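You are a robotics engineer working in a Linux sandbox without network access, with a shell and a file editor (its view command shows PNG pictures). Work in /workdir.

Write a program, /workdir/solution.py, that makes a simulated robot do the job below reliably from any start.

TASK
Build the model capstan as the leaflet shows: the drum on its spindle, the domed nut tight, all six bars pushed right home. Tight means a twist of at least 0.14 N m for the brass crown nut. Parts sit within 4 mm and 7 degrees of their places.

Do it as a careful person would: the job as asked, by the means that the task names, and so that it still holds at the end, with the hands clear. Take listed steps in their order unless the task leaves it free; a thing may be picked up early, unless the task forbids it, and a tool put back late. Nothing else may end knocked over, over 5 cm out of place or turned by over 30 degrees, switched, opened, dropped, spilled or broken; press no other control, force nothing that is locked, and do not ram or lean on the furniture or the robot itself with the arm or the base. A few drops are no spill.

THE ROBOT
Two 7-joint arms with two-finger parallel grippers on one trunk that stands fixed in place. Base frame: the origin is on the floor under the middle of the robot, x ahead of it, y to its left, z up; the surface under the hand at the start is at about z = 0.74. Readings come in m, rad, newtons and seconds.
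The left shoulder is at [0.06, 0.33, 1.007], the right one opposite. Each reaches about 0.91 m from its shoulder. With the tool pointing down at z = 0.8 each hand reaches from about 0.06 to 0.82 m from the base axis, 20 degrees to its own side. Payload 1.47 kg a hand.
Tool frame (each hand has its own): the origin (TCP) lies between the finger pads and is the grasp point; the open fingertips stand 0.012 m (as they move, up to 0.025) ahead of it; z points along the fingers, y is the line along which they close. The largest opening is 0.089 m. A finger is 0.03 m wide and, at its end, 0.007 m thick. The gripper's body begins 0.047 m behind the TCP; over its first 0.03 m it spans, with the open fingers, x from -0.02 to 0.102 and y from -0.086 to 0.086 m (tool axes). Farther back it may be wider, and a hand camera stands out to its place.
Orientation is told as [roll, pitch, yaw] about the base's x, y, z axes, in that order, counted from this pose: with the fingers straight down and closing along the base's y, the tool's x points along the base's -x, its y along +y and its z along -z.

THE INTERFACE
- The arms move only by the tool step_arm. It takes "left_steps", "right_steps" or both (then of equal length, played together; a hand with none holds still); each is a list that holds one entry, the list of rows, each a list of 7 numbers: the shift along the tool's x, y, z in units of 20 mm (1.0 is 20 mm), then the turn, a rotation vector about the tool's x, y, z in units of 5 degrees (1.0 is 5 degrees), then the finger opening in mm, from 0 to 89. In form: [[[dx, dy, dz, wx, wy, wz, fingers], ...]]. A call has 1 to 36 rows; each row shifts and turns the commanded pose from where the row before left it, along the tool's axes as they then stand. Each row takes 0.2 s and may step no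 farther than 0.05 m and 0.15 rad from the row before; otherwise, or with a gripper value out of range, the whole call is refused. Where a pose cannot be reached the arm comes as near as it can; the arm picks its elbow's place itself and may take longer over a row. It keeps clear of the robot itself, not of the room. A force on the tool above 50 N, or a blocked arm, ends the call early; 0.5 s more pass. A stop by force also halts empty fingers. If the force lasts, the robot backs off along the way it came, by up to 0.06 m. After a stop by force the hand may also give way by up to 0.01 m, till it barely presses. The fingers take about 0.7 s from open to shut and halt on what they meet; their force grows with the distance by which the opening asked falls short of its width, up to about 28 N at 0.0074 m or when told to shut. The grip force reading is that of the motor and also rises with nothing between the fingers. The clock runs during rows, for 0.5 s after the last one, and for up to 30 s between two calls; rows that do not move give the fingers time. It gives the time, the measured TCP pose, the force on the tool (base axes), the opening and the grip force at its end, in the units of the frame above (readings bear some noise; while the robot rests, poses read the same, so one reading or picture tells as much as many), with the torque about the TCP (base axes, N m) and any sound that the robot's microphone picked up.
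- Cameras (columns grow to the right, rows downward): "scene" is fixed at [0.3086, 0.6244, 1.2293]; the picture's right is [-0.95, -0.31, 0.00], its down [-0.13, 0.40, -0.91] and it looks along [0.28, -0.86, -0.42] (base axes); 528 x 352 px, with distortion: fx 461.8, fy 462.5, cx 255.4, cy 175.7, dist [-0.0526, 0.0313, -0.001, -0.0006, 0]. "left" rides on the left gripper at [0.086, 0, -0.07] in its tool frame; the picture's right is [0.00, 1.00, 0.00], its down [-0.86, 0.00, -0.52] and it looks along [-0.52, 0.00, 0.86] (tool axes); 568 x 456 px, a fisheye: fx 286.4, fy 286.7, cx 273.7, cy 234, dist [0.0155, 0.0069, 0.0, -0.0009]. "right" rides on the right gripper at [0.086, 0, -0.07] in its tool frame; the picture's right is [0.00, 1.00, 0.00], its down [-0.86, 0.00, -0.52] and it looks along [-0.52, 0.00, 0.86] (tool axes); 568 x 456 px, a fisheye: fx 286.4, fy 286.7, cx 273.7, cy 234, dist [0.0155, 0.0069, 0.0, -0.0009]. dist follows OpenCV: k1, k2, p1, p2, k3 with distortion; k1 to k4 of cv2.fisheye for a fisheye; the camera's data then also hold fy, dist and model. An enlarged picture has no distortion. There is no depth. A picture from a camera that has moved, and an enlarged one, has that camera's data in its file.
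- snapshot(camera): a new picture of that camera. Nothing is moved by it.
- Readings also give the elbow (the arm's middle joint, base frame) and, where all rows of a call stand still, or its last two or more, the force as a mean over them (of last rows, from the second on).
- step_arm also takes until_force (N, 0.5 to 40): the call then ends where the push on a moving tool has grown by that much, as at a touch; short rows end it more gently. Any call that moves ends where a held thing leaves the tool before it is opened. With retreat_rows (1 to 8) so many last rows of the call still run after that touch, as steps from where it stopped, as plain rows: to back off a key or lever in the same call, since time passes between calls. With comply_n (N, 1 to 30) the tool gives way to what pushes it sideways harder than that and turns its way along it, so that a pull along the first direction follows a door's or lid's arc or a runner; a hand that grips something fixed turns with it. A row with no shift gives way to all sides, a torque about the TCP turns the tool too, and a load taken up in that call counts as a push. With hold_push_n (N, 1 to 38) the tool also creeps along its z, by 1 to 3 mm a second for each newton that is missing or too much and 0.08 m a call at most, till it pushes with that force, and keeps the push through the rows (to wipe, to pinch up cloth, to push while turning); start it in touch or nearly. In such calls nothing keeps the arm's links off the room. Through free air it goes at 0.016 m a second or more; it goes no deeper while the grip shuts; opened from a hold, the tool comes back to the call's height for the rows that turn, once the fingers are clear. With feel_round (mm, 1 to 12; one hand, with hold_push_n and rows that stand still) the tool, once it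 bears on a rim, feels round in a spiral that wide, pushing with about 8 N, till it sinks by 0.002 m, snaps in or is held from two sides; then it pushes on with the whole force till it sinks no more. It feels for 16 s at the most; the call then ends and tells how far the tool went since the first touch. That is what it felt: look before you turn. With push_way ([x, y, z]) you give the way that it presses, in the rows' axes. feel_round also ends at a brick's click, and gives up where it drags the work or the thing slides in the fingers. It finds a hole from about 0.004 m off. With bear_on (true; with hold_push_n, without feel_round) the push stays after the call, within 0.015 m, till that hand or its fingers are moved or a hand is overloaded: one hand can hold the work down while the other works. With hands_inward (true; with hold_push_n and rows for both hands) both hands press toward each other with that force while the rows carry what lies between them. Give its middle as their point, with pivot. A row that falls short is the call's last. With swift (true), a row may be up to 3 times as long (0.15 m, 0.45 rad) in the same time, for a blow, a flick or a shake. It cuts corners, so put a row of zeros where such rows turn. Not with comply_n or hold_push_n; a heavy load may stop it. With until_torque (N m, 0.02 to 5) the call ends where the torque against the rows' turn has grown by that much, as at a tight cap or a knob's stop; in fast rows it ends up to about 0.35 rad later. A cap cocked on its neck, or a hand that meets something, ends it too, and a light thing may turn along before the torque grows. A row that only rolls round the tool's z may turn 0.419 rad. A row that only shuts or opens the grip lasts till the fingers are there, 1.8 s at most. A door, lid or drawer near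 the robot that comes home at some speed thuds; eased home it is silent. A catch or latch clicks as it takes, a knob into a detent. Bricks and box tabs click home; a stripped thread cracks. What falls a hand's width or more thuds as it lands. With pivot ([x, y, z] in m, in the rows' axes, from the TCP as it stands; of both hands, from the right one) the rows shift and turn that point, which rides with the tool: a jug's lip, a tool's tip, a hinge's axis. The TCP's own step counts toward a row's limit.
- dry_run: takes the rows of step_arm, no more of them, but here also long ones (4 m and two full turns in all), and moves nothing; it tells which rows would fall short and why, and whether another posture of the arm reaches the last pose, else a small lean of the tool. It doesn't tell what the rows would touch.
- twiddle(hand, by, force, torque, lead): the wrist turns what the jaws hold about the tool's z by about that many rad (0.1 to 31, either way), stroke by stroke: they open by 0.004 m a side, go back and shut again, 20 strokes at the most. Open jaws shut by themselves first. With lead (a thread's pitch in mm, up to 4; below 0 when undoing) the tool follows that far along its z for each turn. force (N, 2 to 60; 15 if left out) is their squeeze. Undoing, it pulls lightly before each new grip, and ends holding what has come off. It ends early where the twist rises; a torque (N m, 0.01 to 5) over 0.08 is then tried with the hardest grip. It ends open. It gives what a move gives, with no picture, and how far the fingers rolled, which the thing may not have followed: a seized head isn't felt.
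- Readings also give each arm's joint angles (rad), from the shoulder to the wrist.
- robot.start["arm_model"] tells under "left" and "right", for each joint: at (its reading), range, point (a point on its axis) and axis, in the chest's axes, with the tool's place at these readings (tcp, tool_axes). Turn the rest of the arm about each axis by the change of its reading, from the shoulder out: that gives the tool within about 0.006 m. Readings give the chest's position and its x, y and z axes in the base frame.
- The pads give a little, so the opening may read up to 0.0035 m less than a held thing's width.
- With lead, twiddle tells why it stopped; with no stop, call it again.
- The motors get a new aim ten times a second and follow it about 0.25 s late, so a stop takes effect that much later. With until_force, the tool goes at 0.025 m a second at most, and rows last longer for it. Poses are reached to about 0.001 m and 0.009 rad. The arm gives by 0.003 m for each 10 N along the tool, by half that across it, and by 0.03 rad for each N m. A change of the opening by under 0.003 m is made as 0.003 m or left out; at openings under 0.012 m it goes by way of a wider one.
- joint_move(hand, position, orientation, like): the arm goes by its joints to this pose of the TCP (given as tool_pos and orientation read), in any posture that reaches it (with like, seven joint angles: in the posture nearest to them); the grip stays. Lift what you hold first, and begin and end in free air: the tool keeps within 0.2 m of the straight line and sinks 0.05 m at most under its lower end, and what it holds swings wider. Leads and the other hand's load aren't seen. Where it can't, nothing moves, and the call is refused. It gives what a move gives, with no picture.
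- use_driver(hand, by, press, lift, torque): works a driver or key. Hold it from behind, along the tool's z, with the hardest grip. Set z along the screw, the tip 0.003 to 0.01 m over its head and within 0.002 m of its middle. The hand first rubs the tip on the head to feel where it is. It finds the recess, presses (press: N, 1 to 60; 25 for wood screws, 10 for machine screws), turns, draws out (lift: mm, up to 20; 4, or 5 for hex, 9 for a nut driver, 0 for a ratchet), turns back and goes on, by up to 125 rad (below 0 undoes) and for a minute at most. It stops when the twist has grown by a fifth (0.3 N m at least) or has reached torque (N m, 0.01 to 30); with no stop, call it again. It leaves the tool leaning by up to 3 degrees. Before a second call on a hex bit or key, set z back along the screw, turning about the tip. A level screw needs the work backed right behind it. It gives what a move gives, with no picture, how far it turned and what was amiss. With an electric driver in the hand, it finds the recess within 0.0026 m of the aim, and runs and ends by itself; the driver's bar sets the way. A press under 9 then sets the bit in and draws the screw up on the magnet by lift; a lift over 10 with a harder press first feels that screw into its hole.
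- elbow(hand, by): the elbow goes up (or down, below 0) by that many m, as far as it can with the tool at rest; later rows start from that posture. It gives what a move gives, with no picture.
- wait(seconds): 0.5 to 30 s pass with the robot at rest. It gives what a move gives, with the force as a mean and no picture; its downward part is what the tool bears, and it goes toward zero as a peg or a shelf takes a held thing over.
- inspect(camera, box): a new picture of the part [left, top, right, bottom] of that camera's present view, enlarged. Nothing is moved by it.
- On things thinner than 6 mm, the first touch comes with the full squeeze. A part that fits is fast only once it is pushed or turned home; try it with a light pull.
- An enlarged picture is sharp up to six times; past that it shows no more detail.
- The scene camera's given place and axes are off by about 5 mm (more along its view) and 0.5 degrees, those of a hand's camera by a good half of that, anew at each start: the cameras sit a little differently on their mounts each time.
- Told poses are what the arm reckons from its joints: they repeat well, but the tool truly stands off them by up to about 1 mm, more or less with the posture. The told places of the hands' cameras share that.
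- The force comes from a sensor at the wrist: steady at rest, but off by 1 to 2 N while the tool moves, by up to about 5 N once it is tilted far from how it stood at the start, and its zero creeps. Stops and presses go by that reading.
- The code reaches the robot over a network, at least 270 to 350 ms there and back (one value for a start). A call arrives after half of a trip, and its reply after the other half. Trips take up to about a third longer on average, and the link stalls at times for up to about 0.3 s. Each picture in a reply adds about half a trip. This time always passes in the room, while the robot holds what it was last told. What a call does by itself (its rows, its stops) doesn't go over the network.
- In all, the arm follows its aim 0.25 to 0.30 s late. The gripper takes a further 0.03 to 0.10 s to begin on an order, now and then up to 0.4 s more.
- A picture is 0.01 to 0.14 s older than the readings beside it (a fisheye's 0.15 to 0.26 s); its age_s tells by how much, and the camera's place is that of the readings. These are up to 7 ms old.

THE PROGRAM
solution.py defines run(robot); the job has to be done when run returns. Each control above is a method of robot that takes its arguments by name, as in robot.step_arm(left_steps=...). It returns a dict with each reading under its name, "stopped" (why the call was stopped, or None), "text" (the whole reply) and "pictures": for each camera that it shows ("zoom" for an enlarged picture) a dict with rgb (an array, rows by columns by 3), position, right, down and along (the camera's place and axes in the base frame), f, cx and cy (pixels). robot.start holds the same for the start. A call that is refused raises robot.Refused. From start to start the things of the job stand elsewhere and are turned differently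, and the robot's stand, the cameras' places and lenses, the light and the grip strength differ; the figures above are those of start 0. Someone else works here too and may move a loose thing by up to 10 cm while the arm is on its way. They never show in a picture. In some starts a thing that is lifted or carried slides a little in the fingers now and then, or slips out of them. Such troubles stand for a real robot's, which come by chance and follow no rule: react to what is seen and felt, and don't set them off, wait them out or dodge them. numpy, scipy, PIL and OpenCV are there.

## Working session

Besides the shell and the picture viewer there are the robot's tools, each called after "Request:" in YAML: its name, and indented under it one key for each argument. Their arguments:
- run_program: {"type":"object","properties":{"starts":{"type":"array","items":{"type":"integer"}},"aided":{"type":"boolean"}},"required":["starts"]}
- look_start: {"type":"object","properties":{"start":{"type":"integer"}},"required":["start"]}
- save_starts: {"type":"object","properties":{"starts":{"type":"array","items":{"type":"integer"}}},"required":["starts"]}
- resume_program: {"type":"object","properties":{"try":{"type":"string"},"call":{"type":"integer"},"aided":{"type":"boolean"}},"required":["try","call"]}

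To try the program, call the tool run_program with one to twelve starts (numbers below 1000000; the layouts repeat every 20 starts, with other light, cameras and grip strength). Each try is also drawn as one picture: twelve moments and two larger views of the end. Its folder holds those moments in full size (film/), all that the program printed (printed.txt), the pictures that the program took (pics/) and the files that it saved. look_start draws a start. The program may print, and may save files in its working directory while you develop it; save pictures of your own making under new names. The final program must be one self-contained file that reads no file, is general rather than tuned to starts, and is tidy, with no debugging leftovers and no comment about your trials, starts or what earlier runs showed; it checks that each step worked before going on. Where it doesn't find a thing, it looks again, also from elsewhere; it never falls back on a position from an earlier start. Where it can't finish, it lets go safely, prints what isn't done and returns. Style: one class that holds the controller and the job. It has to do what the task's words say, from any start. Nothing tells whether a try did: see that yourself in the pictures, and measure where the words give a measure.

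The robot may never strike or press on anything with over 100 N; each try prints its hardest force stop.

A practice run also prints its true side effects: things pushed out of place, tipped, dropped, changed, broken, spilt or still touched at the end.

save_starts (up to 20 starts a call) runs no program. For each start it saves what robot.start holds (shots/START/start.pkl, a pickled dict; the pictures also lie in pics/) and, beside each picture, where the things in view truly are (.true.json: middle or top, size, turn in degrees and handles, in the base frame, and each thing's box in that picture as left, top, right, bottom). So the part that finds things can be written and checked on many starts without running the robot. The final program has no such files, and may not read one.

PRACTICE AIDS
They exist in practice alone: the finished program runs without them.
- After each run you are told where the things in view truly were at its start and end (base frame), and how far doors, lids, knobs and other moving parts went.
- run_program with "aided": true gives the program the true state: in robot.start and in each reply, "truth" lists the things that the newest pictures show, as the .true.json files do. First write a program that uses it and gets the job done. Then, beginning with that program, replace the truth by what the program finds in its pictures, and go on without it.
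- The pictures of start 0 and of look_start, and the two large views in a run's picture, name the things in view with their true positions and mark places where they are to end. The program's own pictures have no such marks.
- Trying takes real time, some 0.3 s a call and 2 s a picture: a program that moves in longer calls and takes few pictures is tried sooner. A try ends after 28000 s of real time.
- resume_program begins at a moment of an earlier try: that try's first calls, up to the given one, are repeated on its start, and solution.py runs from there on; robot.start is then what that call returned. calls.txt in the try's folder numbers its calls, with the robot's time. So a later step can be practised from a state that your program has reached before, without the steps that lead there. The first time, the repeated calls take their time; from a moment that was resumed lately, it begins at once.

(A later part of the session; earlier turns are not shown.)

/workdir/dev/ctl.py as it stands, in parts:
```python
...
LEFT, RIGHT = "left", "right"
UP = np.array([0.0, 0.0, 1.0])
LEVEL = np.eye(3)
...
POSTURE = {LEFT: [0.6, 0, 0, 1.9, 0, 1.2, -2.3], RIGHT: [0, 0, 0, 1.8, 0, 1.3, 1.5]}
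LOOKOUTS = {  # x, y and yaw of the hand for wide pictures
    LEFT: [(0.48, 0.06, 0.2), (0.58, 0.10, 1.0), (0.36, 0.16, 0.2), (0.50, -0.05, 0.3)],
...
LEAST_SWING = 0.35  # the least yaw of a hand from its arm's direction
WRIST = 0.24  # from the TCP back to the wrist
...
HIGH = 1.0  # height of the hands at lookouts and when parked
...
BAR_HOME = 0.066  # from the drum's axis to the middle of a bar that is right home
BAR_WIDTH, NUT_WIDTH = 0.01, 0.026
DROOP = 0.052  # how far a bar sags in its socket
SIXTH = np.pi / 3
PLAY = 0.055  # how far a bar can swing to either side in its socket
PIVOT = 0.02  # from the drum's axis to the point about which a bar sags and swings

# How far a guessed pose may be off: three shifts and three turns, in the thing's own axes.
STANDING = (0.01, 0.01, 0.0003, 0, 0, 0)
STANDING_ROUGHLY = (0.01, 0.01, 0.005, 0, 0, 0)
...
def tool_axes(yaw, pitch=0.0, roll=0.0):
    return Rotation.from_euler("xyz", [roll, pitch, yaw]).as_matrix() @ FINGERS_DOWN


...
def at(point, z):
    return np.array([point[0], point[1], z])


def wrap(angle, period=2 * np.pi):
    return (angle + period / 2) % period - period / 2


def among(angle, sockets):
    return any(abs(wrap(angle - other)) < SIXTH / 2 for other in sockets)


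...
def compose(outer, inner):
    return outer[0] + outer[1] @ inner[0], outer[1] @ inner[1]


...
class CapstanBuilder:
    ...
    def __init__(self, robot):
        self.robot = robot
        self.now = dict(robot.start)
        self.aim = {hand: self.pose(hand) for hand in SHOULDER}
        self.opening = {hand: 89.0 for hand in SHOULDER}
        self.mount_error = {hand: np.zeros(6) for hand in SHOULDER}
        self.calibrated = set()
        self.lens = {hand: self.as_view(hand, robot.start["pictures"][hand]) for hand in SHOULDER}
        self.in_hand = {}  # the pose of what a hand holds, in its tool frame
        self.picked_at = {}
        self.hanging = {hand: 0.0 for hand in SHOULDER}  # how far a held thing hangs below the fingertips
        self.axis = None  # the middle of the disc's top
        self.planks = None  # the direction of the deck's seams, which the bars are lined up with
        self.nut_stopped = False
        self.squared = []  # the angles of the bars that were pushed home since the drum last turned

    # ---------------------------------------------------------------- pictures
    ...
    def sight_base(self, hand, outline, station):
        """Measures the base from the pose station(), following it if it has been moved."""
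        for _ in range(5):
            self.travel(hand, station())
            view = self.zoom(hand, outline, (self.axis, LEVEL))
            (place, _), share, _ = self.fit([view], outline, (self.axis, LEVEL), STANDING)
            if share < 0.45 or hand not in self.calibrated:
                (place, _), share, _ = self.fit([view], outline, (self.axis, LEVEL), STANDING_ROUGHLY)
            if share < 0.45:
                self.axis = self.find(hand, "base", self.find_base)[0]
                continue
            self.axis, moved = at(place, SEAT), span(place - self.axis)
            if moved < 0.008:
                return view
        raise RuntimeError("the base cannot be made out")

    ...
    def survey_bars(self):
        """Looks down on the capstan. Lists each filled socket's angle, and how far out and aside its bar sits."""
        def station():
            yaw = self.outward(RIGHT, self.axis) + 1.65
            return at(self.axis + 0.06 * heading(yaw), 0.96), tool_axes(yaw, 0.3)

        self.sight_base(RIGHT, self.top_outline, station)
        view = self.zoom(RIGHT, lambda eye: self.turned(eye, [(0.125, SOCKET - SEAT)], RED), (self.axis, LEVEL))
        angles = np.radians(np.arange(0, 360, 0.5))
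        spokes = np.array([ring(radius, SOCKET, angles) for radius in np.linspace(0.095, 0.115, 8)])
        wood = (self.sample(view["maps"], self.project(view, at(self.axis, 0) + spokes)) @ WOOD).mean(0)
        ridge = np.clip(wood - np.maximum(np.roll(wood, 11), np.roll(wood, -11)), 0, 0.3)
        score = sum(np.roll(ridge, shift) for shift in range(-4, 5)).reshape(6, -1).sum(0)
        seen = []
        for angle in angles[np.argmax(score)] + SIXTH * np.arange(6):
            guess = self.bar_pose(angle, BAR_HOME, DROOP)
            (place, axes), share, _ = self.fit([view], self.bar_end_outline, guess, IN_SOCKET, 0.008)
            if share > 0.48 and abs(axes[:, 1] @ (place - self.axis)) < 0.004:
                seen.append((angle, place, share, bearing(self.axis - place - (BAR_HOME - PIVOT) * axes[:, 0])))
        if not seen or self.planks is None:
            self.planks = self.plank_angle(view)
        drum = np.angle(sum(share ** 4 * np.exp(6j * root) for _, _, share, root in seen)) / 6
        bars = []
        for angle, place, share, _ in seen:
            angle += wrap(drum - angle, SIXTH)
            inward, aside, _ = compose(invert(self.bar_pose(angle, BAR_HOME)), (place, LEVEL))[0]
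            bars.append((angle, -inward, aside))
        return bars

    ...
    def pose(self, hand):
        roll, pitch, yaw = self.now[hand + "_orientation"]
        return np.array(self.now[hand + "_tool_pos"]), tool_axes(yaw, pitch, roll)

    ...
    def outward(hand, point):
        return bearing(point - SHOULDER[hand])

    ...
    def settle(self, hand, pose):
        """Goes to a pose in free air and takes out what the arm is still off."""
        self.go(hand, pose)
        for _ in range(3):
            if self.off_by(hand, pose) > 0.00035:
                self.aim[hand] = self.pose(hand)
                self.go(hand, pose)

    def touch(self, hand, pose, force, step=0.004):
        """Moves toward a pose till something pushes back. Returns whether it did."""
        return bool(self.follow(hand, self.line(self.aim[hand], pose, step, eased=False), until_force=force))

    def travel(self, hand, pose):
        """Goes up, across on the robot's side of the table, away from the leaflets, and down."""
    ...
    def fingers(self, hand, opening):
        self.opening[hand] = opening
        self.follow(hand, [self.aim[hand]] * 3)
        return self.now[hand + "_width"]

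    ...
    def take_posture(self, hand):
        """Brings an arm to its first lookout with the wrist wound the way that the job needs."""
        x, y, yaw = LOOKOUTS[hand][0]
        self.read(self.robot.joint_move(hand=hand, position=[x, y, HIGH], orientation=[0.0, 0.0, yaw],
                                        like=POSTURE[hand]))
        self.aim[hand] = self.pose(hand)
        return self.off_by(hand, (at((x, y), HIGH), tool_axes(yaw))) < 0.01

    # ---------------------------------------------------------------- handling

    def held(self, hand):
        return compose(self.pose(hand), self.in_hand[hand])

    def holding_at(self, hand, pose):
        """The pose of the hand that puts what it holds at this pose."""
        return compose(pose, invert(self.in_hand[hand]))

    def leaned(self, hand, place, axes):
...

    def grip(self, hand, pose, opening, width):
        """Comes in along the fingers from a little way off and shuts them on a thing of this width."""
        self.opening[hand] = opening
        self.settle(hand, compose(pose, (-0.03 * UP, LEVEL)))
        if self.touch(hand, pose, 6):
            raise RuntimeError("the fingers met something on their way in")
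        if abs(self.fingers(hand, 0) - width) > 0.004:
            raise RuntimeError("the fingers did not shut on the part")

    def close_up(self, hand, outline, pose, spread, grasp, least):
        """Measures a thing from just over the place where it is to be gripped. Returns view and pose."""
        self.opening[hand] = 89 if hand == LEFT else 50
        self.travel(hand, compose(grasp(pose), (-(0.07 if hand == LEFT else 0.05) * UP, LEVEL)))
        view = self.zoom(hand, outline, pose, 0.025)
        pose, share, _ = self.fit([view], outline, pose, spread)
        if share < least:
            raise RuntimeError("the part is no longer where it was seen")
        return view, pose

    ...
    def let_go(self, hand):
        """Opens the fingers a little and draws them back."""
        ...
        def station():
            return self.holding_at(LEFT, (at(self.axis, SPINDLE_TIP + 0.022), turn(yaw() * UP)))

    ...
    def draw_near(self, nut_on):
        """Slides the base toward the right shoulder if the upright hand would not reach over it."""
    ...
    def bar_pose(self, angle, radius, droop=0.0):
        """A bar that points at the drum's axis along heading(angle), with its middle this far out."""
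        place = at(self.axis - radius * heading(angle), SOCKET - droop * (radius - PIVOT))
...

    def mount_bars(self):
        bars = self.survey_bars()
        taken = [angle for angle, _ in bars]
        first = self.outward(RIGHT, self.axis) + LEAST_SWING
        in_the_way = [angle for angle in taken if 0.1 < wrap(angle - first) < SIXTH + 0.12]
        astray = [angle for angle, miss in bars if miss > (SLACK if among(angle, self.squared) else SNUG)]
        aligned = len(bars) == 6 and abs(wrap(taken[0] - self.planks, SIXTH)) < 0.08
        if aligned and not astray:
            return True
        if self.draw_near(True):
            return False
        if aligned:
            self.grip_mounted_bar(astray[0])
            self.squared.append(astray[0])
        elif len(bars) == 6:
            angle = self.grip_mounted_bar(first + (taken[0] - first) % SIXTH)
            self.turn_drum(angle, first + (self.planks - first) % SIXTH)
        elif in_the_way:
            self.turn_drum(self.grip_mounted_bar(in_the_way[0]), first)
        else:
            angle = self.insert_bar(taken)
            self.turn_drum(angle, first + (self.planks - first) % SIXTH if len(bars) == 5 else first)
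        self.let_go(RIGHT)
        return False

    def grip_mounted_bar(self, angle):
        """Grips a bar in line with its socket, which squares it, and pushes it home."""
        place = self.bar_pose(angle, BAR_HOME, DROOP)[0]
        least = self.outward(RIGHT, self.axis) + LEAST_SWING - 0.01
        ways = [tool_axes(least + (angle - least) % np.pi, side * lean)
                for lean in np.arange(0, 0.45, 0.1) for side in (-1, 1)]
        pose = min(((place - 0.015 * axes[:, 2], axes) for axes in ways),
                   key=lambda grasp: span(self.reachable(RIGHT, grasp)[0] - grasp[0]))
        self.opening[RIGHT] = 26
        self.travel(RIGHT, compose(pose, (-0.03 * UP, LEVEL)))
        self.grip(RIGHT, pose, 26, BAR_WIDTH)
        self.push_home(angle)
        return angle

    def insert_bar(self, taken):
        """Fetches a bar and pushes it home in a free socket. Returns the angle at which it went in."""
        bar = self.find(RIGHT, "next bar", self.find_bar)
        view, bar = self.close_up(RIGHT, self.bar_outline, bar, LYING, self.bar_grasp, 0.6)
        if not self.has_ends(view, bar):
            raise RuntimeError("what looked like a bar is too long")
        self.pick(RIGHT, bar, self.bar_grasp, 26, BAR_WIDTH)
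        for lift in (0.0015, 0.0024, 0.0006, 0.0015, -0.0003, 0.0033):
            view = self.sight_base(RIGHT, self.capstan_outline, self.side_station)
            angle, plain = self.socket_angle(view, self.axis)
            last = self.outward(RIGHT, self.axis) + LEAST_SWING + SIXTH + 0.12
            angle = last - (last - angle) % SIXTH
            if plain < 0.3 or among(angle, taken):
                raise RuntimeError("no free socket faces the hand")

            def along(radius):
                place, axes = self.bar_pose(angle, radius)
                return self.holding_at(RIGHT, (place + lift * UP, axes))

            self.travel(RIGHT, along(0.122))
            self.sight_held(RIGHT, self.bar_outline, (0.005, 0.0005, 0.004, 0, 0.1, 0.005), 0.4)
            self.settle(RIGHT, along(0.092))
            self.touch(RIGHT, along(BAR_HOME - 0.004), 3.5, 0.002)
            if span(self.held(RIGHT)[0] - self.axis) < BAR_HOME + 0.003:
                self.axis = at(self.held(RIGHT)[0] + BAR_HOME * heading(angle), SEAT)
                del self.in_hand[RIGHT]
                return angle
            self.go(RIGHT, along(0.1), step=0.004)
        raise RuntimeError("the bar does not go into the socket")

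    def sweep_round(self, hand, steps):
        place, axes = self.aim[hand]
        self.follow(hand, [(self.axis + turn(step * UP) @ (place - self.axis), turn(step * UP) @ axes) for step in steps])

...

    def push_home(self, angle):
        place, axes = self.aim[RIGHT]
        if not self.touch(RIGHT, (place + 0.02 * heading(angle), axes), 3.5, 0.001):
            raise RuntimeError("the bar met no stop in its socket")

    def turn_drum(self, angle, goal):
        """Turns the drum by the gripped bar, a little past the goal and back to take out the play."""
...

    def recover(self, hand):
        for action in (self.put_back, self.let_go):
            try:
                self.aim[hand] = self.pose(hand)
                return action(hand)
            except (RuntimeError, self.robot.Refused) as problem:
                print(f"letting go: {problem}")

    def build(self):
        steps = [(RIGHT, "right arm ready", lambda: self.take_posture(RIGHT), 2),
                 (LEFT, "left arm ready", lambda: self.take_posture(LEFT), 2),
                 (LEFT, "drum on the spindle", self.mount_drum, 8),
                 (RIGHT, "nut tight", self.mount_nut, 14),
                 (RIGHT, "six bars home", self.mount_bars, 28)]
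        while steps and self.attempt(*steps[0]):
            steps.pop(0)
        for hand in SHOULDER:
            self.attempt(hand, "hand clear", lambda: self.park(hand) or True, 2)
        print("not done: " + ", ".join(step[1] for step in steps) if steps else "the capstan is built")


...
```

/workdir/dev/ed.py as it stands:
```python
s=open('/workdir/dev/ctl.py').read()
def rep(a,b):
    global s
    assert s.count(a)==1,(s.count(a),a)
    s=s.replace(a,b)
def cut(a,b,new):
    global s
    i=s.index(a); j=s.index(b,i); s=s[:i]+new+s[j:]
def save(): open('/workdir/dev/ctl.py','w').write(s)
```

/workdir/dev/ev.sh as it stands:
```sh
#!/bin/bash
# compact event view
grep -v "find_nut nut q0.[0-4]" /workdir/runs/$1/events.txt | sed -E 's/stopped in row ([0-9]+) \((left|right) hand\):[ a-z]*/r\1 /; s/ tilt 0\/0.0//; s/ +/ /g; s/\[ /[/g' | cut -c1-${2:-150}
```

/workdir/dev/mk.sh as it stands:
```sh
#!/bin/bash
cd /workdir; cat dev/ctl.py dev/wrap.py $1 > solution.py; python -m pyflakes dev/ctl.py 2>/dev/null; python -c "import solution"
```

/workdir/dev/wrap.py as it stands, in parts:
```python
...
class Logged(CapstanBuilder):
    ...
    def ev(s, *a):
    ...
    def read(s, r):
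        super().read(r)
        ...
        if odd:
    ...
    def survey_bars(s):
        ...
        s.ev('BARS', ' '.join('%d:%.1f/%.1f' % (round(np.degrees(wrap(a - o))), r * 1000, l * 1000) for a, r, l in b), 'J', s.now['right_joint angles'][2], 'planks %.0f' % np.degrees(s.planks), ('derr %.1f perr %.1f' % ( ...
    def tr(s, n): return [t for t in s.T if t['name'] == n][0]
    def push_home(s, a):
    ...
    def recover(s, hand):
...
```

```bash
cd /workdir/dev; python - <<'E'
from ed import *
import ed
cut("    def sweep_round(self","    def push_home(self, angle):","")
rep("""PLAY = 0.055  # how far a bar can swing to either side in its socket
PIVOT = 0.02  # from the drum's axis to the point about which a bar sags and swings
""","""PIVOT = 0.02  # from the drum's axis to the point about which a bar sags and swings
CREPT, LOOSE = 0.002, 0.0035  # a bar this far out is pushed home once more, or for as long as it takes
ASKEW = 0.0014  # a bar this far aside is set straight
""")
rep("""        self.squared = []  # the angles of the bars that were pushed home since the drum last turned
""","""        self.pushed = []  # the angles of the bars that were pushed home since the drum last turned
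        self.straightened = []  # and of those that were set straight since then
""")
rep("""            bars.append((angle, -inward, aside))
""","""            bars.append((angle, -inward if share > 0.85 else min(-inward, LOOSE), aside))
""")
rep("""        for _ in range(5):
            self.travel(hand, station())
            view""","""        for _ in range(5):
            self.travel(hand, station())
            if self.unwind(hand):
                self.travel(hand, station())
            view""")
rep("""    # ---------------------------------------------------------------- handling
""","""    def unwind(self, hand):
        \"\"\"Takes the first posture again if the shoulder has wound round, which shifts the hand off its told pose.\"\"\"
        if abs(self.now[hand + "_joint angles"][2]) < WOUND:
            return False
        self.travel(hand, (at(LOOKOUTS[hand][0], HIGH), tool_axes(LOOKOUTS[hand][0][2])))
        return self.take_posture(hand)

    # ---------------------------------------------------------------- handling
""")
rep("""LOOKOUTS = {""","""WOUND = 1.0  # the most that the upper arm may roll out of that posture
LOOKOUTS = {""")
cut("    def grip(self, hand","    def close_up(",'''    def straddle(self, hand, pose, opening):
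        """Comes in along the open fingers from a little way off."""
        self.opening[hand] = opening
        self.settle(hand, compose(pose, (-0.03 * UP, LEVEL)))
        if self.touch(hand, pose, 6):
            raise RuntimeError("the fingers met something on their way in")

    def grip(self, hand, pose, opening, width):
        self.straddle(hand, pose, opening)
        if abs(self.fingers(hand, 0) - width) > 0.004:
            raise RuntimeError("the fingers did not shut on the part")

''')
cut("    def mount_bars(self):","    def insert_bar(",'''    def mount_bars(self):
        bars = self.survey_bars()
        taken = [angle for angle, _, _ in bars]
        if len(bars) == 6 and abs(wrap(taken[0] - self.planks, SIXTH)) < 0.1:
            return self.finish_bars(bars)
        if self.draw_near(True):
            return False
        first = self.outward(RIGHT, self.axis) + LEAST_SWING
        aligned = first + (self.planks - first) % SIXTH
        in_the_way = [angle for angle in taken if 0.1 < wrap(angle - first) < SIXTH + 0.12]
        if len(bars) == 6:
            self.turn_drum(self.grip_mounted_bar(aligned + wrap(taken[0] - aligned, SIXTH)), aligned)
        elif in_the_way:
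            self.turn_drum(self.grip_mounted_bar(in_the_way[0]), first)
        else:
            self.turn_drum(self.insert_bar(taken), aligned if len(bars) == 5 else first)
        self.let_go(RIGHT)
        return False

    def finish_bars(self, bars):
        """Turning the drum shakes the bars in their sockets: sees to one that has crept out or aside."""
        crept = [angle for angle, out, _ in bars if out > (LOOSE if among(angle, self.pushed) else CREPT)]
        askew = [angle for angle, _, aside in bars if abs(aside) > ASKEW and not among(angle, self.straightened)]
        if crept:
            self.pushed.append(crept[0])
            self.straightened = []
            self.grip_mounted_bar(crept[0])
        elif askew:
            self.straightened.append(askew[0])
            self.straddle(RIGHT, self.hover_over_bar(askew[0], 0.082), 30)
            for opening in (21, 17, 1000 * BAR_WIDTH + 2.3, 30):
                self.fingers(RIGHT, opening)
        else:
            return True
        self.let_go(RIGHT)
        return False

    def hover_over_bar(self, angle, radius):
        """Goes to just over a mounted bar, in line with its socket, and returns the pose that grips it there.

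        Over the far bars the hand leans so that the wrist stays above the drum, within reach.
        """
        near = abs(wrap(angle - self.outward(RIGHT, self.axis))) < np.pi / 2
        axes = tool_axes(angle + np.pi) if near else tool_axes(angle, radius / WRIST)
        place = self.bar_pose(angle, radius, DROOP)[0]
        self.opening[RIGHT] = 30
        self.travel(RIGHT, (place - 0.045 * axes[:, 2], axes))
        return place - 0.015 * axes[:, 2], axes

    def grip_mounted_bar(self, angle):
        """Grips a bar that is in the drum and pushes it home."""
        self.grip(RIGHT, self.hover_over_bar(angle, BAR_HOME), 30, BAR_WIDTH)
        self.push_home(angle)
        return angle

''')
rep("""        self.squared = []
        self.push_home""","""        self.pushed, self.straightened = [], []
        self.push_home""")
rep("""    def recover(self, hand):
        for action in (self.put_back, self.let_go):
            try:
                self.aim[hand] = self.pose(hand)
                return action(hand)
""","""    def recover(self, hand):
        for action in (self.put_back, self.let_go):
            try:
                self.aim[hand] = self.pose(hand)
                action(hand)
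                self.unwind(hand)
                return
""")
rep("self.mount_bars, 28)","self.mount_bars, 32)")
save()
s=open('wrap.py').read()
s=s.replace("    def tr(s, n)","""    def unwind(s, hand):
        j = s.now[hand + '_joint angles']; r = super().unwind(hand)
        if r: s.ev('UNWOUND', hand, j)
        return r
    def tr(s, n)""")
open('wrap.py','w').write(s)
E
./mk.sh; ./ev.sh 020_start120 | grep -B3 -A3 PROBLEM | cut -c1-140
```

```text
 17.9 #9 calibrate drum q0.74 [0.5519 0.1032 0.74 ] err [0.2 -0.8 0. ] [-1.8 0. 3. -0.9 -5.7 -0. ]
 23.5 #10 close_up drum q0.73 [0.5521 0.1029 0.74 ] err [0.4 -1. -0.2] 
 37.8 > go heard: thud / r14 ; the commanded pose is now the measured one [0.5056, 0.0963, 0.9444] [0.4, -0.3, 0.8]
 37.8 PROBLEM the part slipped out of the fingers ['mount_drum', 'sight_base', 'travel', 'go', 'follow']
 39.5 #12 find_base capstan q0.19 [0.5101 -0.053 0.7693] err [-0.1 -1. -0.3] 
 39.5 #12 find_base disc q0.95 [0.51 -0.053 0.7692] err [-0. -1. -0.3] 
 39.5 #13 drum_is_seated capstan q0.18 [0.5102 -0.0532 0.769 ] err [0. -1.2 0. ] 
--
 486.5 BARS [(20, 1.1), (-40, 1.1)] planks 87 derr 1.7 perr -0.1
 498.0 #59 close_up bar q0.91 [0.5959 -0.3073 0.7577] err [-0.5 -1. -0.7] tilt 0/0.2 
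 512.0 > go heard: thud / r15 ; the commanded pose is now the measured one [0.3411, 0.3599, 1.0009] [0.2, -0.1, 0.2]
 512.0 PROBLEM the part slipped out of the fingers ['mount_bars', 'insert_bar', 'sight_base', 'travel', 'go', 'follow']
 521.1 #60 sight_base top q1.00 [0.5125 -0.0505 0.769 ] err [-0. -0.7 -0. ] 
 521.1 BARS [(20, 1.2), (-40, 1.1)] planks 87 derr 2.0 perr -0.1
 533.2 #64 close_up bar q0.98 [0.4829 -0.3071 0.7462] err [-0.6 -1.1 -1.2] tilt 0/0.5 
```

Request:
run_program:
  starts: [121,123,125,127,129,130,132,133,134,136,138,139]
  aided: true

```text
start 121: the program ran to its end; ended at 817 s after 310 calls; force stops 0; side effects: none; picture: runs/025_start121/film.png
truly, at the start (base frame, m): planked capstan base middle [0.679, -0.045, 0.798], turned -93.0 degrees; capstan drum middle [0.663, 0.158, 0.778], turned 46.0 degrees; capstan bar middle [0.493, -0.256, 0.757], turned -87.0 degrees; capstan bar middle [0.535, -0.256, 0.757], turned -92.0 degrees; capstan bar middle [0.577, -0.255, 0.757], turned -88.0 degrees; capstan bar middle [0.619, -0.254, 0.757], turned -86.0 degrees; capstan bar middle [0.661, -0.254, 0.757], turned -91.0 degrees; capstan bar middle [0.703, -0.253, 0.757], turned -89.0 degrees; brass crown nut middle [0.487, -0.093, 0.748], turned 43.0 degrees; bar rest middle [0.598, -0.255, 0.746], turned -89.0 degrees; orange funnel middle [0.558, 0.31, 0.761], turned -90.0 degrees; brass thumb nut middle [0.623, 0.31, 0.748], turned 90.0 degrees
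truly, at the end (base frame, m): planked capstan base middle [0.679, -0.044, 0.798], turned -93.0 degrees; capstan drum middle [0.679, -0.044, 0.807], turned 85.0 degrees; capstan bar middle [0.684, 0.022, 0.83], turned 86.0 degrees; capstan bar middle [0.739, -0.015, 0.83], turned 26.0 degrees; capstan bar middle [0.734, -0.081, 0.83], turned -33.0 degrees; capstan bar middle [0.624, -0.006, 0.83], turned 145.0 degrees; capstan bar middle [0.619, -0.072, 0.83], turned -155.0 degrees; capstan bar middle [0.673, -0.11, 0.83], turned -95.0 degrees; brass crown nut middle [0.679, -0.044, 0.854], turned 39.0 degrees; bar rest middle [0.598, -0.255, 0.746], turned -89.0 degrees; towing winch middle [0.491, 0.385, 0.753], turned -96.0 degrees; orange funnel middle [0.558, 0.31, 0.761], turned -90.0 degrees; ballast bar middle [0.603, 0.385, 0.748], turned -87.0 degrees; green tugboat deck middle [0.461, 0.612, 0.754], turned -90.0 degrees; brass thumb nut middle [0.623, 0.31, 0.748], turned 90.0 degrees; blue rudder servo middle [0.658, 0.385, 0.754], turned -80.0 degrees
the capstan is built

start 123: the program ran to its end; ended at 912 s after 359 calls; force stops 0; side effects: none; picture: runs/025_start123/film.png
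truly, at the start (base frame, m): planked capstan base middle [0.547, -0.03, 0.798], turned -23.0 degrees; capstan drum middle [0.468, 0.185, 0.778], turned 47.0 degrees; capstan bar middle [0.403, -0.21, 0.757], turned -108.0 degrees; capstan bar middle [0.442, -0.225, 0.757], turned -113.0 degrees; capstan bar middle [0.481, -0.24, 0.757], turned -109.0 degrees; capstan bar middle [0.521, -0.254, 0.757], turned -107.0 degrees; capstan bar middle [0.56, -0.269, 0.757], turned -112.0 degrees; capstan bar middle [0.6, -0.283, 0.757], turned -110.0 degrees; brass crown nut middle [0.385, -0.082, 0.748], turned 138.0 degrees; bar rest middle [0.501, -0.247, 0.746], turned -110.0 degrees; safety goggles middle [0.15, -0.65, 0.987], turned -180.0 degrees
truly, at the end (base frame, m): planked capstan base middle [0.548, -0.03, 0.798], turned -23.0 degrees; capstan drum middle [0.548, -0.03, 0.807], turned 98.0 degrees; capstan bar middle [0.487, -0.005, 0.83], turned 158.0 degrees; capstan bar middle [0.599, 0.013, 0.83], turned 40.0 degrees; capstan bar middle [0.538, 0.036, 0.83], turned 99.0 degrees; capstan bar middle [0.611, -0.053, 0.83], turned -19.0 degrees; capstan bar middle [0.557, -0.095, 0.83], turned -83.0 degrees; capstan bar middle [0.496, -0.071, 0.83], turned -142.0 degrees; brass crown nut middle [0.548, -0.03, 0.854], turned 133.0 degrees; bar rest middle [0.501, -0.247, 0.746], turned -110.0 degrees; towing winch middle [0.441, 0.385, 0.753], turned -96.0 degrees; orange funnel middle [0.508, 0.31, 0.761], turned -90.0 degrees; ballast bar middle [0.553, 0.385, 0.748], turned -87.0 degrees; brass thumb nut middle [0.573, 0.31, 0.748], turned 90.0 degrees; green tugboat deck middle [0.411, 0.612, 0.754], turned -90.0 degrees; blue rudder servo middle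 [0.608, 0.385, 0.754], turned -80.0 degrees
six bars home: it found no way there; nothing moved
the capstan is built

start 125: the program ran to its end; ended at 842 s after 334 calls; force stops 0; side effects: none; picture: runs/025_start125/film.png
truly, at the start (base frame, m): planked capstan base middle [0.456, 0.025, 0.798], turned 92.0 degrees; capstan drum middle [0.444, 0.178, 0.778], turned -67.0 degrees; capstan bar middle [0.388, -0.189, 0.757], turned -87.0 degrees; capstan bar middle [0.43, -0.188, 0.757], turned -92.0 degrees; capstan bar middle [0.472, -0.187, 0.757], turned -88.0 degrees; capstan bar middle [0.514, -0.186, 0.757], turned -86.0 degrees; capstan bar middle [0.556, -0.185, 0.757], turned -91.0 degrees; capstan bar middle [0.598, -0.184, 0.757], turned -89.0 degrees; brass crown nut middle [0.295, -0.192, 0.748], turned 12.0 degrees; bar rest middle [0.493, -0.186, 0.746], turned -89.0 degrees; orange funnel middle [0.458, 0.31, 0.761], turned -90.0 degrees; brass thumb nut middle [0.523, 0.31, 0.748], turned 90.0 degrees; capstan leaflet middle [0.786, 0.058, 0.873], turned -91.0 degrees; brass thumb nut middle [0.585, 0.31, 0.748], turned 90.0 degrees; safety goggles middle [0.1, -0.65, 0.987], turned 180.0 degrees; ballast bar middle [0.453, 0.385, 0.748], turned -93.0 degrees
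truly, at the end (base frame, m): planked capstan base middle [0.457, 0.027, 0.798], turned 92.0 degrees; capstan drum middle [0.457, 0.027, 0.807], turned -89.0 degrees; capstan bar middle [0.513, 0.063, 0.83], turned 33.0 degrees; capstan bar middle [0.516, -0.004, 0.83], turned -27.0 degrees; capstan bar middle [0.398, 0.058, 0.83], turned 152.0 degrees; capstan bar middle [0.453, 0.093, 0.83], turned 94.0 degrees; capstan bar middle [0.401, -0.008, 0.83], turned -147.0 degrees; capstan bar middle [0.458, -0.039, 0.83], turned -89.0 degrees; brass crown nut middle [0.457, 0.027, 0.854], turned 24.0 degrees; orange funnel middle [0.458, 0.31, 0.761], turned -90.0 degrees; ballast bar middle [0.453, 0.385, 0.748], turned -93.0 degrees; bar rest middle [0.493, -0.186, 0.746], turned -89.0 degrees; ballast bar middle [0.503, 0.385, 0.748], turned -87.0 degrees; brass thumb nut middle [0.523, 0.31, 0.748], turned 90.0 degrees; blue rudder servo middle [0.558, 0.385, 0.754], turned -80.0 degrees; brass thumb nut middle [0.585, 0.31, 0.748], turned 90.0 degrees
the capstan is built

start 127: the program ran to its end; ended at 832 s after 339 calls; force stops 0; side effects: none; picture: runs/025_start127/film.png
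truly, at the start (base frame, m): planked capstan base middle [0.58, -0.008, 0.798], turned -144.0 degrees; capstan drum middle [0.52, 0.163, 0.778], turned -89.0 degrees; capstan bar middle [0.467, -0.265, 0.757], turned -73.0 degrees; capstan bar middle [0.508, -0.254, 0.757], turned -78.0 degrees; capstan bar middle [0.548, -0.244, 0.757], turned -74.0 degrees; capstan bar middle [0.589, -0.233, 0.757], turned -72.0 degrees; capstan bar middle [0.629, -0.222, 0.757], turned -77.0 degrees; capstan bar middle [0.67, -0.212, 0.757], turned -75.0 degrees; brass crown nut middle [0.42, -0.035, 0.748], turned 82.0 degrees; bar rest middle [0.568, -0.238, 0.746], turned -75.0 degrees; orange funnel middle [0.508, 0.31, 0.761], turned -90.0 degrees; safety goggles middle [0.15, -0.65, 0.987], turned 180.0 degrees; brass thumb nut middle [0.573, 0.31, 0.748], turned 90.0 degrees
truly, at the end (base frame, m): planked capstan base middle [0.577, -0.008, 0.798], turned -144.0 degrees; capstan drum middle [0.577, -0.008, 0.807], turned -26.0 degrees; capstan bar middle [0.637, -0.036, 0.83], turned -25.0 degrees; capstan bar middle [0.571, 0.058, 0.83], turned 96.0 degrees; capstan bar middle [0.632, 0.03, 0.83], turned 35.0 degrees; capstan bar middle [0.517, 0.019, 0.83], turned 156.0 degrees; capstan bar middle [0.521, -0.046, 0.83], turned -145.0 degrees; capstan bar middle [0.582, -0.074, 0.83], turned -86.0 degrees; brass crown nut middle [0.577, -0.008, 0.854], turned -76.0 degrees; bar rest middle [0.568, -0.238, 0.746], turned -75.0 degrees; towing winch middle [0.441, 0.385, 0.753], turned -96.0 degrees; orange funnel middle [0.508, 0.31, 0.761], turned -90.0 degrees; ballast bar middle [0.503, 0.385, 0.748], turned -93.0 degrees; ballast bar middle [0.553, 0.385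, 0.748], turned -87.0 degrees; brass thumb nut middle [0.573, 0.31, 0.748], turned 90.0 degrees; blue rudder servo middle [0.608, 0.385, 0.754], turned -80.0 degrees
drum on the spindle: the part slipped out of the fingers
nut tight: the part slipped out of the fingers
the capstan is built

start 129: the program ran to its end; ended at 869 s after 343 calls; force stops 0; side effects: none; picture: runs/025_start129/film.png
truly, at the start (base frame, m): planked capstan base middle [0.709, -0.016, 0.798], turned -12.0 degrees; capstan drum middle [0.723, 0.191, 0.778], turned -93.0 degrees; capstan bar middle [0.548, -0.258, 0.757], turned -81.0 degrees; capstan bar middle [0.589, -0.253, 0.757], turned -86.0 degrees; capstan bar middle [0.631, -0.248, 0.757], turned -82.0 degrees; capstan bar middle [0.673, -0.243, 0.757], turned -80.0 degrees; capstan bar middle [0.714, -0.238, 0.757], turned -85.0 degrees; capstan bar middle [0.756, -0.233, 0.757], turned -83.0 degrees; brass crown nut middle [0.564, -0.054, 0.748], turned 58.0 degrees; orange funnel middle [0.608, 0.31, 0.761], turned -90.0 degrees; safety goggles middle [0.25, -0.65, 0.987], turned -180.0 degrees; towing winch middle [0.541, 0.385, 0.753], turned -96.0 degrees; bar rest middle [0.652, -0.246, 0.746], turned -83.0 degrees; brass thumb nut middle [0.673, 0.31, 0.748], turned 90.0 degrees; ballast bar middle [0.603, 0.385, 0.748], turned -93.0 degrees; ballast bar middle [0.653, 0.385, 0.748], turned -87.0 degrees
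truly, at the end (base frame, m): planked capstan base middle [0.695, -0.023, 0.798], turned -13.0 degrees; capstan drum middle [0.695, -0.022, 0.807], turned -71.0 degrees; capstan bar middle [0.761, -0.034, 0.83], turned -10.0 degrees; capstan bar middle [0.718, -0.085, 0.83], turned -70.0 degrees; capstan bar middle [0.63, -0.009, 0.83], turned 168.0 degrees; capstan bar middle [0.739, 0.028, 0.83], turned 50.0 degrees; capstan bar middle [0.673, 0.04, 0.83], turned 110.0 degrees; capstan bar middle [0.652, -0.072, 0.83], turned -132.0 degrees; brass crown nut middle [0.695, -0.023, 0.854], turned -34.0 degrees; bar rest middle [0.652, -0.246, 0.746], turned -83.0 degrees; towing winch middle [0.541, 0.385, 0.753], turned -96.0 degrees; orange funnel middle [0.608, 0.31, 0.761], turned -90.0 degrees; ballast bar middle [0.603, 0.385, 0.748], turned -93.0 degrees; green tugboat deck middle [0.511, 0.612, 0.754], turned -90.0 degrees; ballast bar middle [0.653, 0.385, 0.748], turned -87.0 degrees; brass thumb nut middle [0.673, 0.31, 0.748], turned 90.0 degrees
nut tight: the fingers met something on their way in
the capstan is built

start 130: the program ran to its end; ended at 908 s after 360 calls; force stops 0; side effects: none; picture: runs/025_start130/film.png
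truly, at the start (base frame, m): planked capstan base middle [0.451, 0.015, 0.798], turned -176.0 degrees; capstan drum middle [0.535, 0.161, 0.778], turned -113.0 degrees; capstan bar middle [0.335, -0.212, 0.757], turned -99.0 degrees; capstan bar middle [0.376, -0.22, 0.757], turned -104.0 degrees; capstan bar middle [0.417, -0.228, 0.757], turned -100.0 degrees; capstan bar middle [0.458, -0.236, 0.757], turned -98.0 degrees; capstan bar middle [0.5, -0.245, 0.757], turned -103.0 degrees; capstan bar middle [0.541, -0.253, 0.757], turned -101.0 degrees; brass crown nut middle [0.301, -0.11, 0.748], turned -40.0 degrees; bar rest middle [0.438, -0.232, 0.746], turned -101.0 degrees; orange funnel middle [0.458, 0.31, 0.761], turned -90.0 degrees; capstan leaflet middle [0.754, 0.035, 0.873], turned -88.0 degrees
truly, at the end (base frame, m): planked capstan base middle [0.449, 0.015, 0.798], turned -176.0 degrees; capstan drum middle [0.449, 0.016, 0.807], turned -115.0 degrees; capstan bar middle [0.488, -0.038, 0.83], turned -53.0 degrees; capstan bar middle [0.476, 0.077, 0.83], turned 67.0 degrees; capstan bar middle [0.515, 0.022, 0.83], turned 6.0 degrees; capstan bar middle [0.421, -0.044, 0.83], turned -114.0 degrees; capstan bar middle [0.41, 0.07, 0.83], turned 126.0 degrees; capstan bar middle [0.383, 0.01, 0.83], turned -175.0 degrees; brass crown nut middle [0.449, 0.015, 0.854], turned -34.0 degrees; towing winch middle [0.391, 0.385, 0.753], turned -96.0 degrees; orange funnel middle [0.458, 0.31, 0.761], turned -90.0 degrees; ballast bar middle [0.453, 0.385, 0.748], turned -93.0 degrees; bar rest middle [0.438, -0.232, 0.746], turned -101.0 degrees; ballast bar middle [0.503, 0.385, 0.748], turned -87.0 degrees; brass thumb nut middle [0.523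, 0.31, 0.748], turned 90.0 degrees; blue rudder servo middle [0.558, 0.385, 0.754], turned -80.0 degrees
six bars home: it found no way there; nothing moved
the capstan is built

start 132: the program ran to its end; ended at 845 s after 340 calls; force stops 0; side effects: none; picture: runs/025_start132/film.png
truly, at the start (base frame, m): planked capstan base middle [0.596, -0.141, 0.798], turned -3.0 degrees; capstan drum middle [0.657, 0.027, 0.778], turned -128.0 degrees; capstan bar middle [0.451, -0.316, 0.757], turned -107.0 degrees; capstan bar middle [0.49, -0.33, 0.757], turned -112.0 degrees; capstan bar middle [0.53, -0.344, 0.757], turned -108.0 degrees; capstan bar middle [0.57, -0.358, 0.757], turned -106.0 degrees; capstan bar middle [0.609, -0.372, 0.757], turned -111.0 degrees; capstan bar middle [0.649, -0.386, 0.757], turned -109.0 degrees; brass crown nut middle [0.436, -0.085, 0.748], turned -43.0 degrees; safety goggles middle [0.2, -0.75, 0.987], turned -180.0 degrees; orange funnel middle [0.558, 0.21, 0.761], turned -90.0 degrees; brass thumb nut middle [0.623, 0.21, 0.748], turned 90.0 degrees; towing winch middle [0.491, 0.285, 0.753], turned -96.0 degrees; ballast bar middle [0.553, 0.285, 0.748], turned -93.0 degrees; bar rest middle [0.55, -0.351, 0.746], turned -109.0 degrees; brass thumb nut middle [0.685, 0.21, 0.748], turned 90.0 degrees
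truly, at the end (base frame, m): planked capstan base middle [0.595, -0.141, 0.798], turned -3.0 degrees; capstan drum middle [0.595, -0.141, 0.807], turned -123.0 degrees; capstan bar middle [0.662, -0.143, 0.83], turned -1.0 degrees; capstan bar middle [0.627, -0.2, 0.83], turned -61.0 degrees; capstan bar middle [0.559, -0.197, 0.83], turned -123.0 degrees; capstan bar middle [0.563, -0.083, 0.83], turned 120.0 degrees; capstan bar middle [0.63, -0.084, 0.83], turned 59.0 degrees; capstan bar middle [0.529, -0.139, 0.83], turned 179.0 degrees; brass crown nut middle [0.595, -0.141, 0.854], turned -57.0 degrees; bar rest middle [0.55, -0.351, 0.746], turned -109.0 degrees; towing winch middle [0.491, 0.285, 0.753], turned -96.0 degrees; green tugboat deck middle [0.461, 0.512, 0.754], turned -90.0 degrees; ballast bar middle [0.553, 0.285, 0.748], turned -93.0 degrees; orange funnel middle [0.558, 0.21, 0.761], turned -90.0 degrees; ballast bar middle [0.603, 0.285, 0.748], turned -87.0 degrees; open tugboat hull middle [0.618, 0.512, 0.788], turned -90.0 degrees
the capstan is built

start 133: the program ran to its end; ended at 967 s after 394 calls; force stops 0; side effects: none; picture: runs/025_start133/film.png
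truly, at the start (base frame, m): planked capstan base middle [0.704, -0.005, 0.798], turned -164.0 degrees; capstan drum middle [0.643, 0.183, 0.778], turned -135.0 degrees; capstan bar middle [0.575, -0.191, 0.757], turned -94.0 degrees; capstan bar middle [0.617, -0.195, 0.757], turned -99.0 degrees; capstan bar middle [0.659, -0.199, 0.757], turned -95.0 degrees; capstan bar middle [0.701, -0.204, 0.757], turned -93.0 degrees; capstan bar middle [0.743, -0.208, 0.757], turned -98.0 degrees; capstan bar middle [0.784, -0.212, 0.757], turned -96.0 degrees; brass crown nut middle [0.493, -0.099, 0.748], turned -130.0 degrees; safety goggles middle [0.25, -0.65, 0.987], turned -180.0 degrees; bar rest middle [0.68, -0.202, 0.746], turned -96.0 degrees; orange funnel middle [0.608, 0.31, 0.761], turned -90.0 degrees; brass thumb nut middle [0.673, 0.31, 0.748], turned 90.0 degrees; towing winch middle [0.541, 0.385, 0.753], turned -96.0 degrees; ballast bar middle [0.603, 0.385, 0.748], turned -93.0 degrees
truly, at the end (base frame, m): planked capstan base middle [0.69, -0.014, 0.798], turned -165.0 degrees; capstan drum middle [0.689, -0.015, 0.807], turned -102.0 degrees; capstan bar middle [0.753, 0.007, 0.83], turned 19.0 degrees; capstan bar middle [0.74, -0.058, 0.83], turned -40.0 degrees; capstan bar middle [0.639, 0.028, 0.83], turned 141.0 degrees; capstan bar middle [0.626, -0.036, 0.83], turned -161.0 degrees; capstan bar middle [0.676, -0.079, 0.83], turned -102.0 degrees; capstan bar middle [0.703, 0.05, 0.83], turned 78.0 degrees; brass crown nut middle [0.69, -0.014, 0.854], turned -135.0 degrees; bar rest middle [0.68, -0.202, 0.746], turned -96.0 degrees; towing winch middle [0.541, 0.385, 0.753], turned -96.0 degrees; orange funnel middle [0.608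, 0.31, 0.761], turned -90.0 degrees; ballast bar middle [0.603, 0.385, 0.748], turned -93.0 degrees; green tugboat deck middle [0.511, 0.612, 0.754], turned -90.0 degrees; ballast bar middle [0.653, 0.385, 0.748], turned -87.0 degrees; brass thumb nut middle [0.673, 0.31, 0.748], turned 90.0 degrees
drum on the spindle: the part is no longer where it was seen
the capstan is built

start 134: the program ran to its end; ended at 775 s after 302 calls; force stops 0; side effects: none; picture: runs/025_start134/film.png
truly, at the start (base frame, m): planked capstan base middle [0.538, -0.11, 0.798], turned -91.0 degrees; capstan drum middle [0.574, 0.031, 0.778], turned 90.0 degrees; capstan bar middle [0.395, -0.297, 0.757], turned -97.0 degrees; capstan bar middle [0.437, -0.304, 0.757], turned -102.0 degrees; capstan bar middle [0.478, -0.311, 0.757], turned -98.0 degrees; capstan bar middle [0.52, -0.318, 0.757], turned -96.0 degrees; capstan bar middle [0.561, -0.324, 0.757], turned -101.0 degrees; capstan bar middle [0.603, -0.331, 0.757], turned -99.0 degrees; brass crown nut middle [0.389, -0.093, 0.748], turned -134.0 degrees; safety goggles middle [0.1, -0.7, 0.987], turned -180.0 degrees; capstan leaflet middle [0.745, 0.064, 0.873], turned -90.0 degrees; bar rest middle [0.499, -0.314, 0.746], turned -99.0 degrees; orange funnel middle [0.458, 0.26, 0.761], turned -90.0 degrees; brass thumb nut middle [0.523, 0.26, 0.748], turned 90.0 degrees; brass thumb nut middle [0.585, 0.26, 0.748], turned 90.0 degrees
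truly, at the end (base frame, m): planked capstan base middle [0.538, -0.11, 0.798], turned -91.0 degrees; capstan drum middle [0.538, -0.109, 0.807], turned 148.0 degrees; capstan bar middle [0.538, -0.043, 0.83], turned 91.0 degrees; capstan bar middle [0.596, -0.076, 0.83], turned 31.0 degrees; capstan bar middle [0.596, -0.142, 0.83], turned -29.0 degrees; capstan bar middle [0.537, -0.176, 0.83], turned -91.0 degrees; capstan bar middle [0.481, -0.076, 0.83], turned 151.0 degrees; capstan bar middle [0.481, -0.143, 0.83], turned -149.0 degrees; brass crown nut middle [0.538, -0.11, 0.854], turned 147.0 degrees; towing winch middle [0.391, 0.335, 0.753], turned -96.0 degrees; bar rest middle [0.499, -0.314, 0.746], turned -99.0 degrees; ballast bar middle [0.453, 0.335, 0.748], turned -93.0 degrees; orange funnel middle [0.458, 0.26, 0.761], turned -90.0 degrees; ballast bar middle [0.503, 0.335, 0.748], turned -87.0 degrees; green tugboat deck middle [0.361, 0.562, 0.754], turned -90.0 degrees; brass thumb nut middle [0.523, 0.26, 0.748], turned 90.0 degrees
six bars home: it found no way there; nothing moved
the capstan is built

start 136: the program ran to its end; ended at 859 s after 330 calls; force stops 0; side effects: none; picture: runs/025_start136/film.png
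truly, at the start (base frame, m): planked capstan base middle [0.636, -0.114, 0.798], turned -12.0 degrees; capstan drum middle [0.563, 0.105, 0.778], turned -126.0 degrees; capstan bar middle [0.354, -0.315, 0.757], turned -88.0 degrees; capstan bar middle [0.396, -0.315, 0.757], turned -93.0 degrees; capstan bar middle [0.438, -0.315, 0.757], turned -89.0 degrees; capstan bar middle [0.48, -0.315, 0.757], turned -87.0 degrees; capstan bar middle [0.522, -0.315, 0.757], turned -92.0 degrees; capstan bar middle [0.564, -0.314, 0.757], turned -90.0 degrees; brass crown nut middle [0.414, 0.048, 0.748], turned -123.0 degrees; bar rest middle [0.459, -0.315, 0.746], turned -90.0 degrees; orange funnel middle [0.508, 0.21, 0.761], turned -90.0 degrees; brass thumb nut middle [0.573, 0.21, 0.748], turned 90.0 degrees; brass thumb nut middle [0.635, 0.21, 0.748], turned 90.0 degrees; towing winch middle [0.441, 0.285, 0.753], turned -96.0 degrees; ballast bar middle [0.503, 0.285, 0.748], turned -93.0 degrees; ballast bar middle [0.553, 0.285, 0.748], turned -87.0 degrees
truly, at the end (base frame, m): planked capstan base middle [0.637, -0.115, 0.798], turned -12.0 degrees; capstan drum middle [0.636, -0.114, 0.807], turned -128.0 degrees; capstan bar middle [0.678, -0.062, 0.83], turned 52.0 degrees; capstan bar middle [0.612, -0.052, 0.83], turned 111.0 degrees; capstan bar middle [0.702, -0.125, 0.83], turned -9.0 degrees; capstan bar middle [0.571, -0.104, 0.83], turned 170.0 degrees; capstan bar middle [0.662, -0.176, 0.83], turned -67.0 degrees; capstan bar middle [0.595, -0.167, 0.83], turned -128.0 degrees; brass crown nut middle [0.637, -0.115, 0.854], turned -149.0 degrees; bar rest middle [0.459, -0.315, 0.746], turned -90.0 degrees; towing winch middle [0.441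, 0.285, 0.753], turned -96.0 degrees; green tugboat deck middle [0.411, 0.512, 0.754], turned -90.0 degrees; ballast bar middle [0.503, 0.285, 0.748], turned -93.0 degrees; orange funnel middle [0.508, 0.21, 0.761], turned -90.0 degrees; ballast bar middle [0.553, 0.285, 0.748], turned -87.0 degrees; open tugboat hull middle [0.568, 0.512, 0.788], turned -90.0 degrees
the capstan is built

start 138: the program ran to its end; ended at 937 s after 376 calls; force stops 0; side effects: none; picture: runs/025_start138/film.png
truly, at the start (base frame, m): planked capstan base middle [0.55, -0.005, 0.798], turned 131.0 degrees; capstan drum middle [0.497, 0.207, 0.778], turned -108.0 degrees; capstan bar middle [0.45, -0.228, 0.757], turned -108.0 degrees; capstan bar middle [0.489, -0.242, 0.757], turned -113.0 degrees; capstan bar middle [0.529, -0.257, 0.757], turned -109.0 degrees; capstan bar middle [0.568, -0.271, 0.757], turned -107.0 degrees; capstan bar middle [0.608, -0.286, 0.757], turned -112.0 degrees; capstan bar middle [0.647, -0.3, 0.757], turned -110.0 degrees; brass crown nut middle [0.381, 0.064, 0.748], turned 153.0 degrees; bar rest middle [0.548, -0.264, 0.746], turned -110.0 degrees; orange funnel middle [0.458, 0.31, 0.761], turned -90.0 degrees; brass thumb nut middle [0.523, 0.31, 0.748], turned 90.0 degrees; brass thumb nut middle [0.585, 0.31, 0.748], turned 90.0 degrees; capstan leaflet middle [0.806, 0.079, 0.873], turned -89.0 degrees; ballast bar middle [0.453, 0.385, 0.748], turned -93.0 degrees; ballast bar middle [0.503, 0.385, 0.748], turned -87.0 degrees
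truly, at the end (base frame, m): planked capstan base middle [0.55, -0.006, 0.798], turned 131.0 degrees; capstan drum middle [0.551, -0.006, 0.807], turned -109.0 degrees; capstan bar middle [0.595, -0.056, 0.83], turned -48.0 degrees; capstan bar middle [0.615, 0.008, 0.83], turned 13.0 degrees; capstan bar middle [0.483, -0.019, 0.83], turned -169.0 degrees; capstan bar middle [0.505, 0.043, 0.83], turned 133.0 degrees; capstan bar middle [0.571, 0.057, 0.83], turned 73.0 degrees; capstan bar middle [0.529, -0.069, 0.83], turned -109.0 degrees; brass crown nut middle [0.55, -0.006, 0.854], turned 97.0 degrees; towing winch middle [0.391, 0.385, 0.753], turned -96.0 degrees; bar rest middle [0.548, -0.264, 0.746], turned -110.0 degrees; orange funnel middle [0.458, 0.31, 0.761], turned -90.0 degrees; ballast bar middle [0.453, 0.385, 0.748], turned -93.0 degrees; ballast bar middle [0.503, 0.385, 0.748], turned -87.0 degrees; brass thumb nut middle [0.523, 0.31, 0.748], turned 90.0 degrees; blue rudder servo middle [0.558, 0.385, 0.754], turned -80.0 degrees
six bars home: it found no way there; nothing moved
the capstan is built

start 139: the program ran to its end; ended at 856 s after 324 calls; force stops 0; side effects: none; picture: runs/025_start139/film.png
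truly, at the start (base frame, m): planked capstan base middle [0.74, -0.016, 0.798], turned 106.0 degrees; capstan drum middle [0.573, 0.15, 0.778], turned -87.0 degrees; capstan bar middle [0.574, -0.287, 0.757], turned -69.0 degrees; capstan bar middle [0.614, -0.273, 0.757], turned -74.0 degrees; capstan bar middle [0.654, -0.259, 0.757], turned -70.0 degrees; capstan bar middle [0.693, -0.245, 0.757], turned -68.0 degrees; capstan bar middle [0.733, -0.232, 0.757], turned -73.0 degrees; capstan bar middle [0.772, -0.218, 0.757], turned -71.0 degrees; brass crown nut middle [0.449, 0.03, 0.748], turned -154.0 degrees; bar rest middle [0.673, -0.252, 0.746], turned -71.0 degrees; orange funnel middle [0.608, 0.31, 0.761], turned -90.0 degrees; brass thumb nut middle [0.673, 0.31, 0.748], turned 90.0 degrees; towing winch middle [0.541, 0.385, 0.753], turned -96.0 degrees; ballast bar middle [0.603, 0.385, 0.748], turned -93.0 degrees; brass thumb nut middle [0.735, 0.31, 0.748], turned 90.0 degrees; ballast bar middle [0.653, 0.385, 0.748], turned -87.0 degrees
truly, at the end (base frame, m): planked capstan base middle [0.694, -0.041, 0.798], turned 106.0 degrees; capstan drum middle [0.694, -0.041, 0.807], turned -75.0 degrees; capstan bar middle [0.629, -0.024, 0.83], turned 165.0 degrees; capstan bar middle [0.74, 0.006, 0.83], turned 45.0 degrees; capstan bar middle [0.646, -0.088, 0.83], turned -136.0 degrees; capstan bar middle [0.757, -0.06, 0.83], turned -17.0 degrees; capstan bar middle [0.676, 0.023, 0.83], turned 106.0 degrees; capstan bar middle [0.711, -0.105, 0.83], turned -75.0 degrees; brass crown nut middle [0.694, -0.041, 0.854], turned -169.0 degrees; bar rest middle [0.673, -0.252, 0.746], turned -71.0 degrees; orange funnel middle [0.608, 0.31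, 0.761], turned -90.0 degrees; ballast bar middle [0.653, 0.385, 0.748], turned -87.0 degrees; brass thumb nut middle [0.673, 0.31, 0.748], turned 90.0 degrees; safety goggles middle [0.25, -0.65, 0.987], turned -180.0 degrees; blue rudder servo middle [0.708, 0.385, 0.754], turned -80.0 degrees
the capstan is built
```

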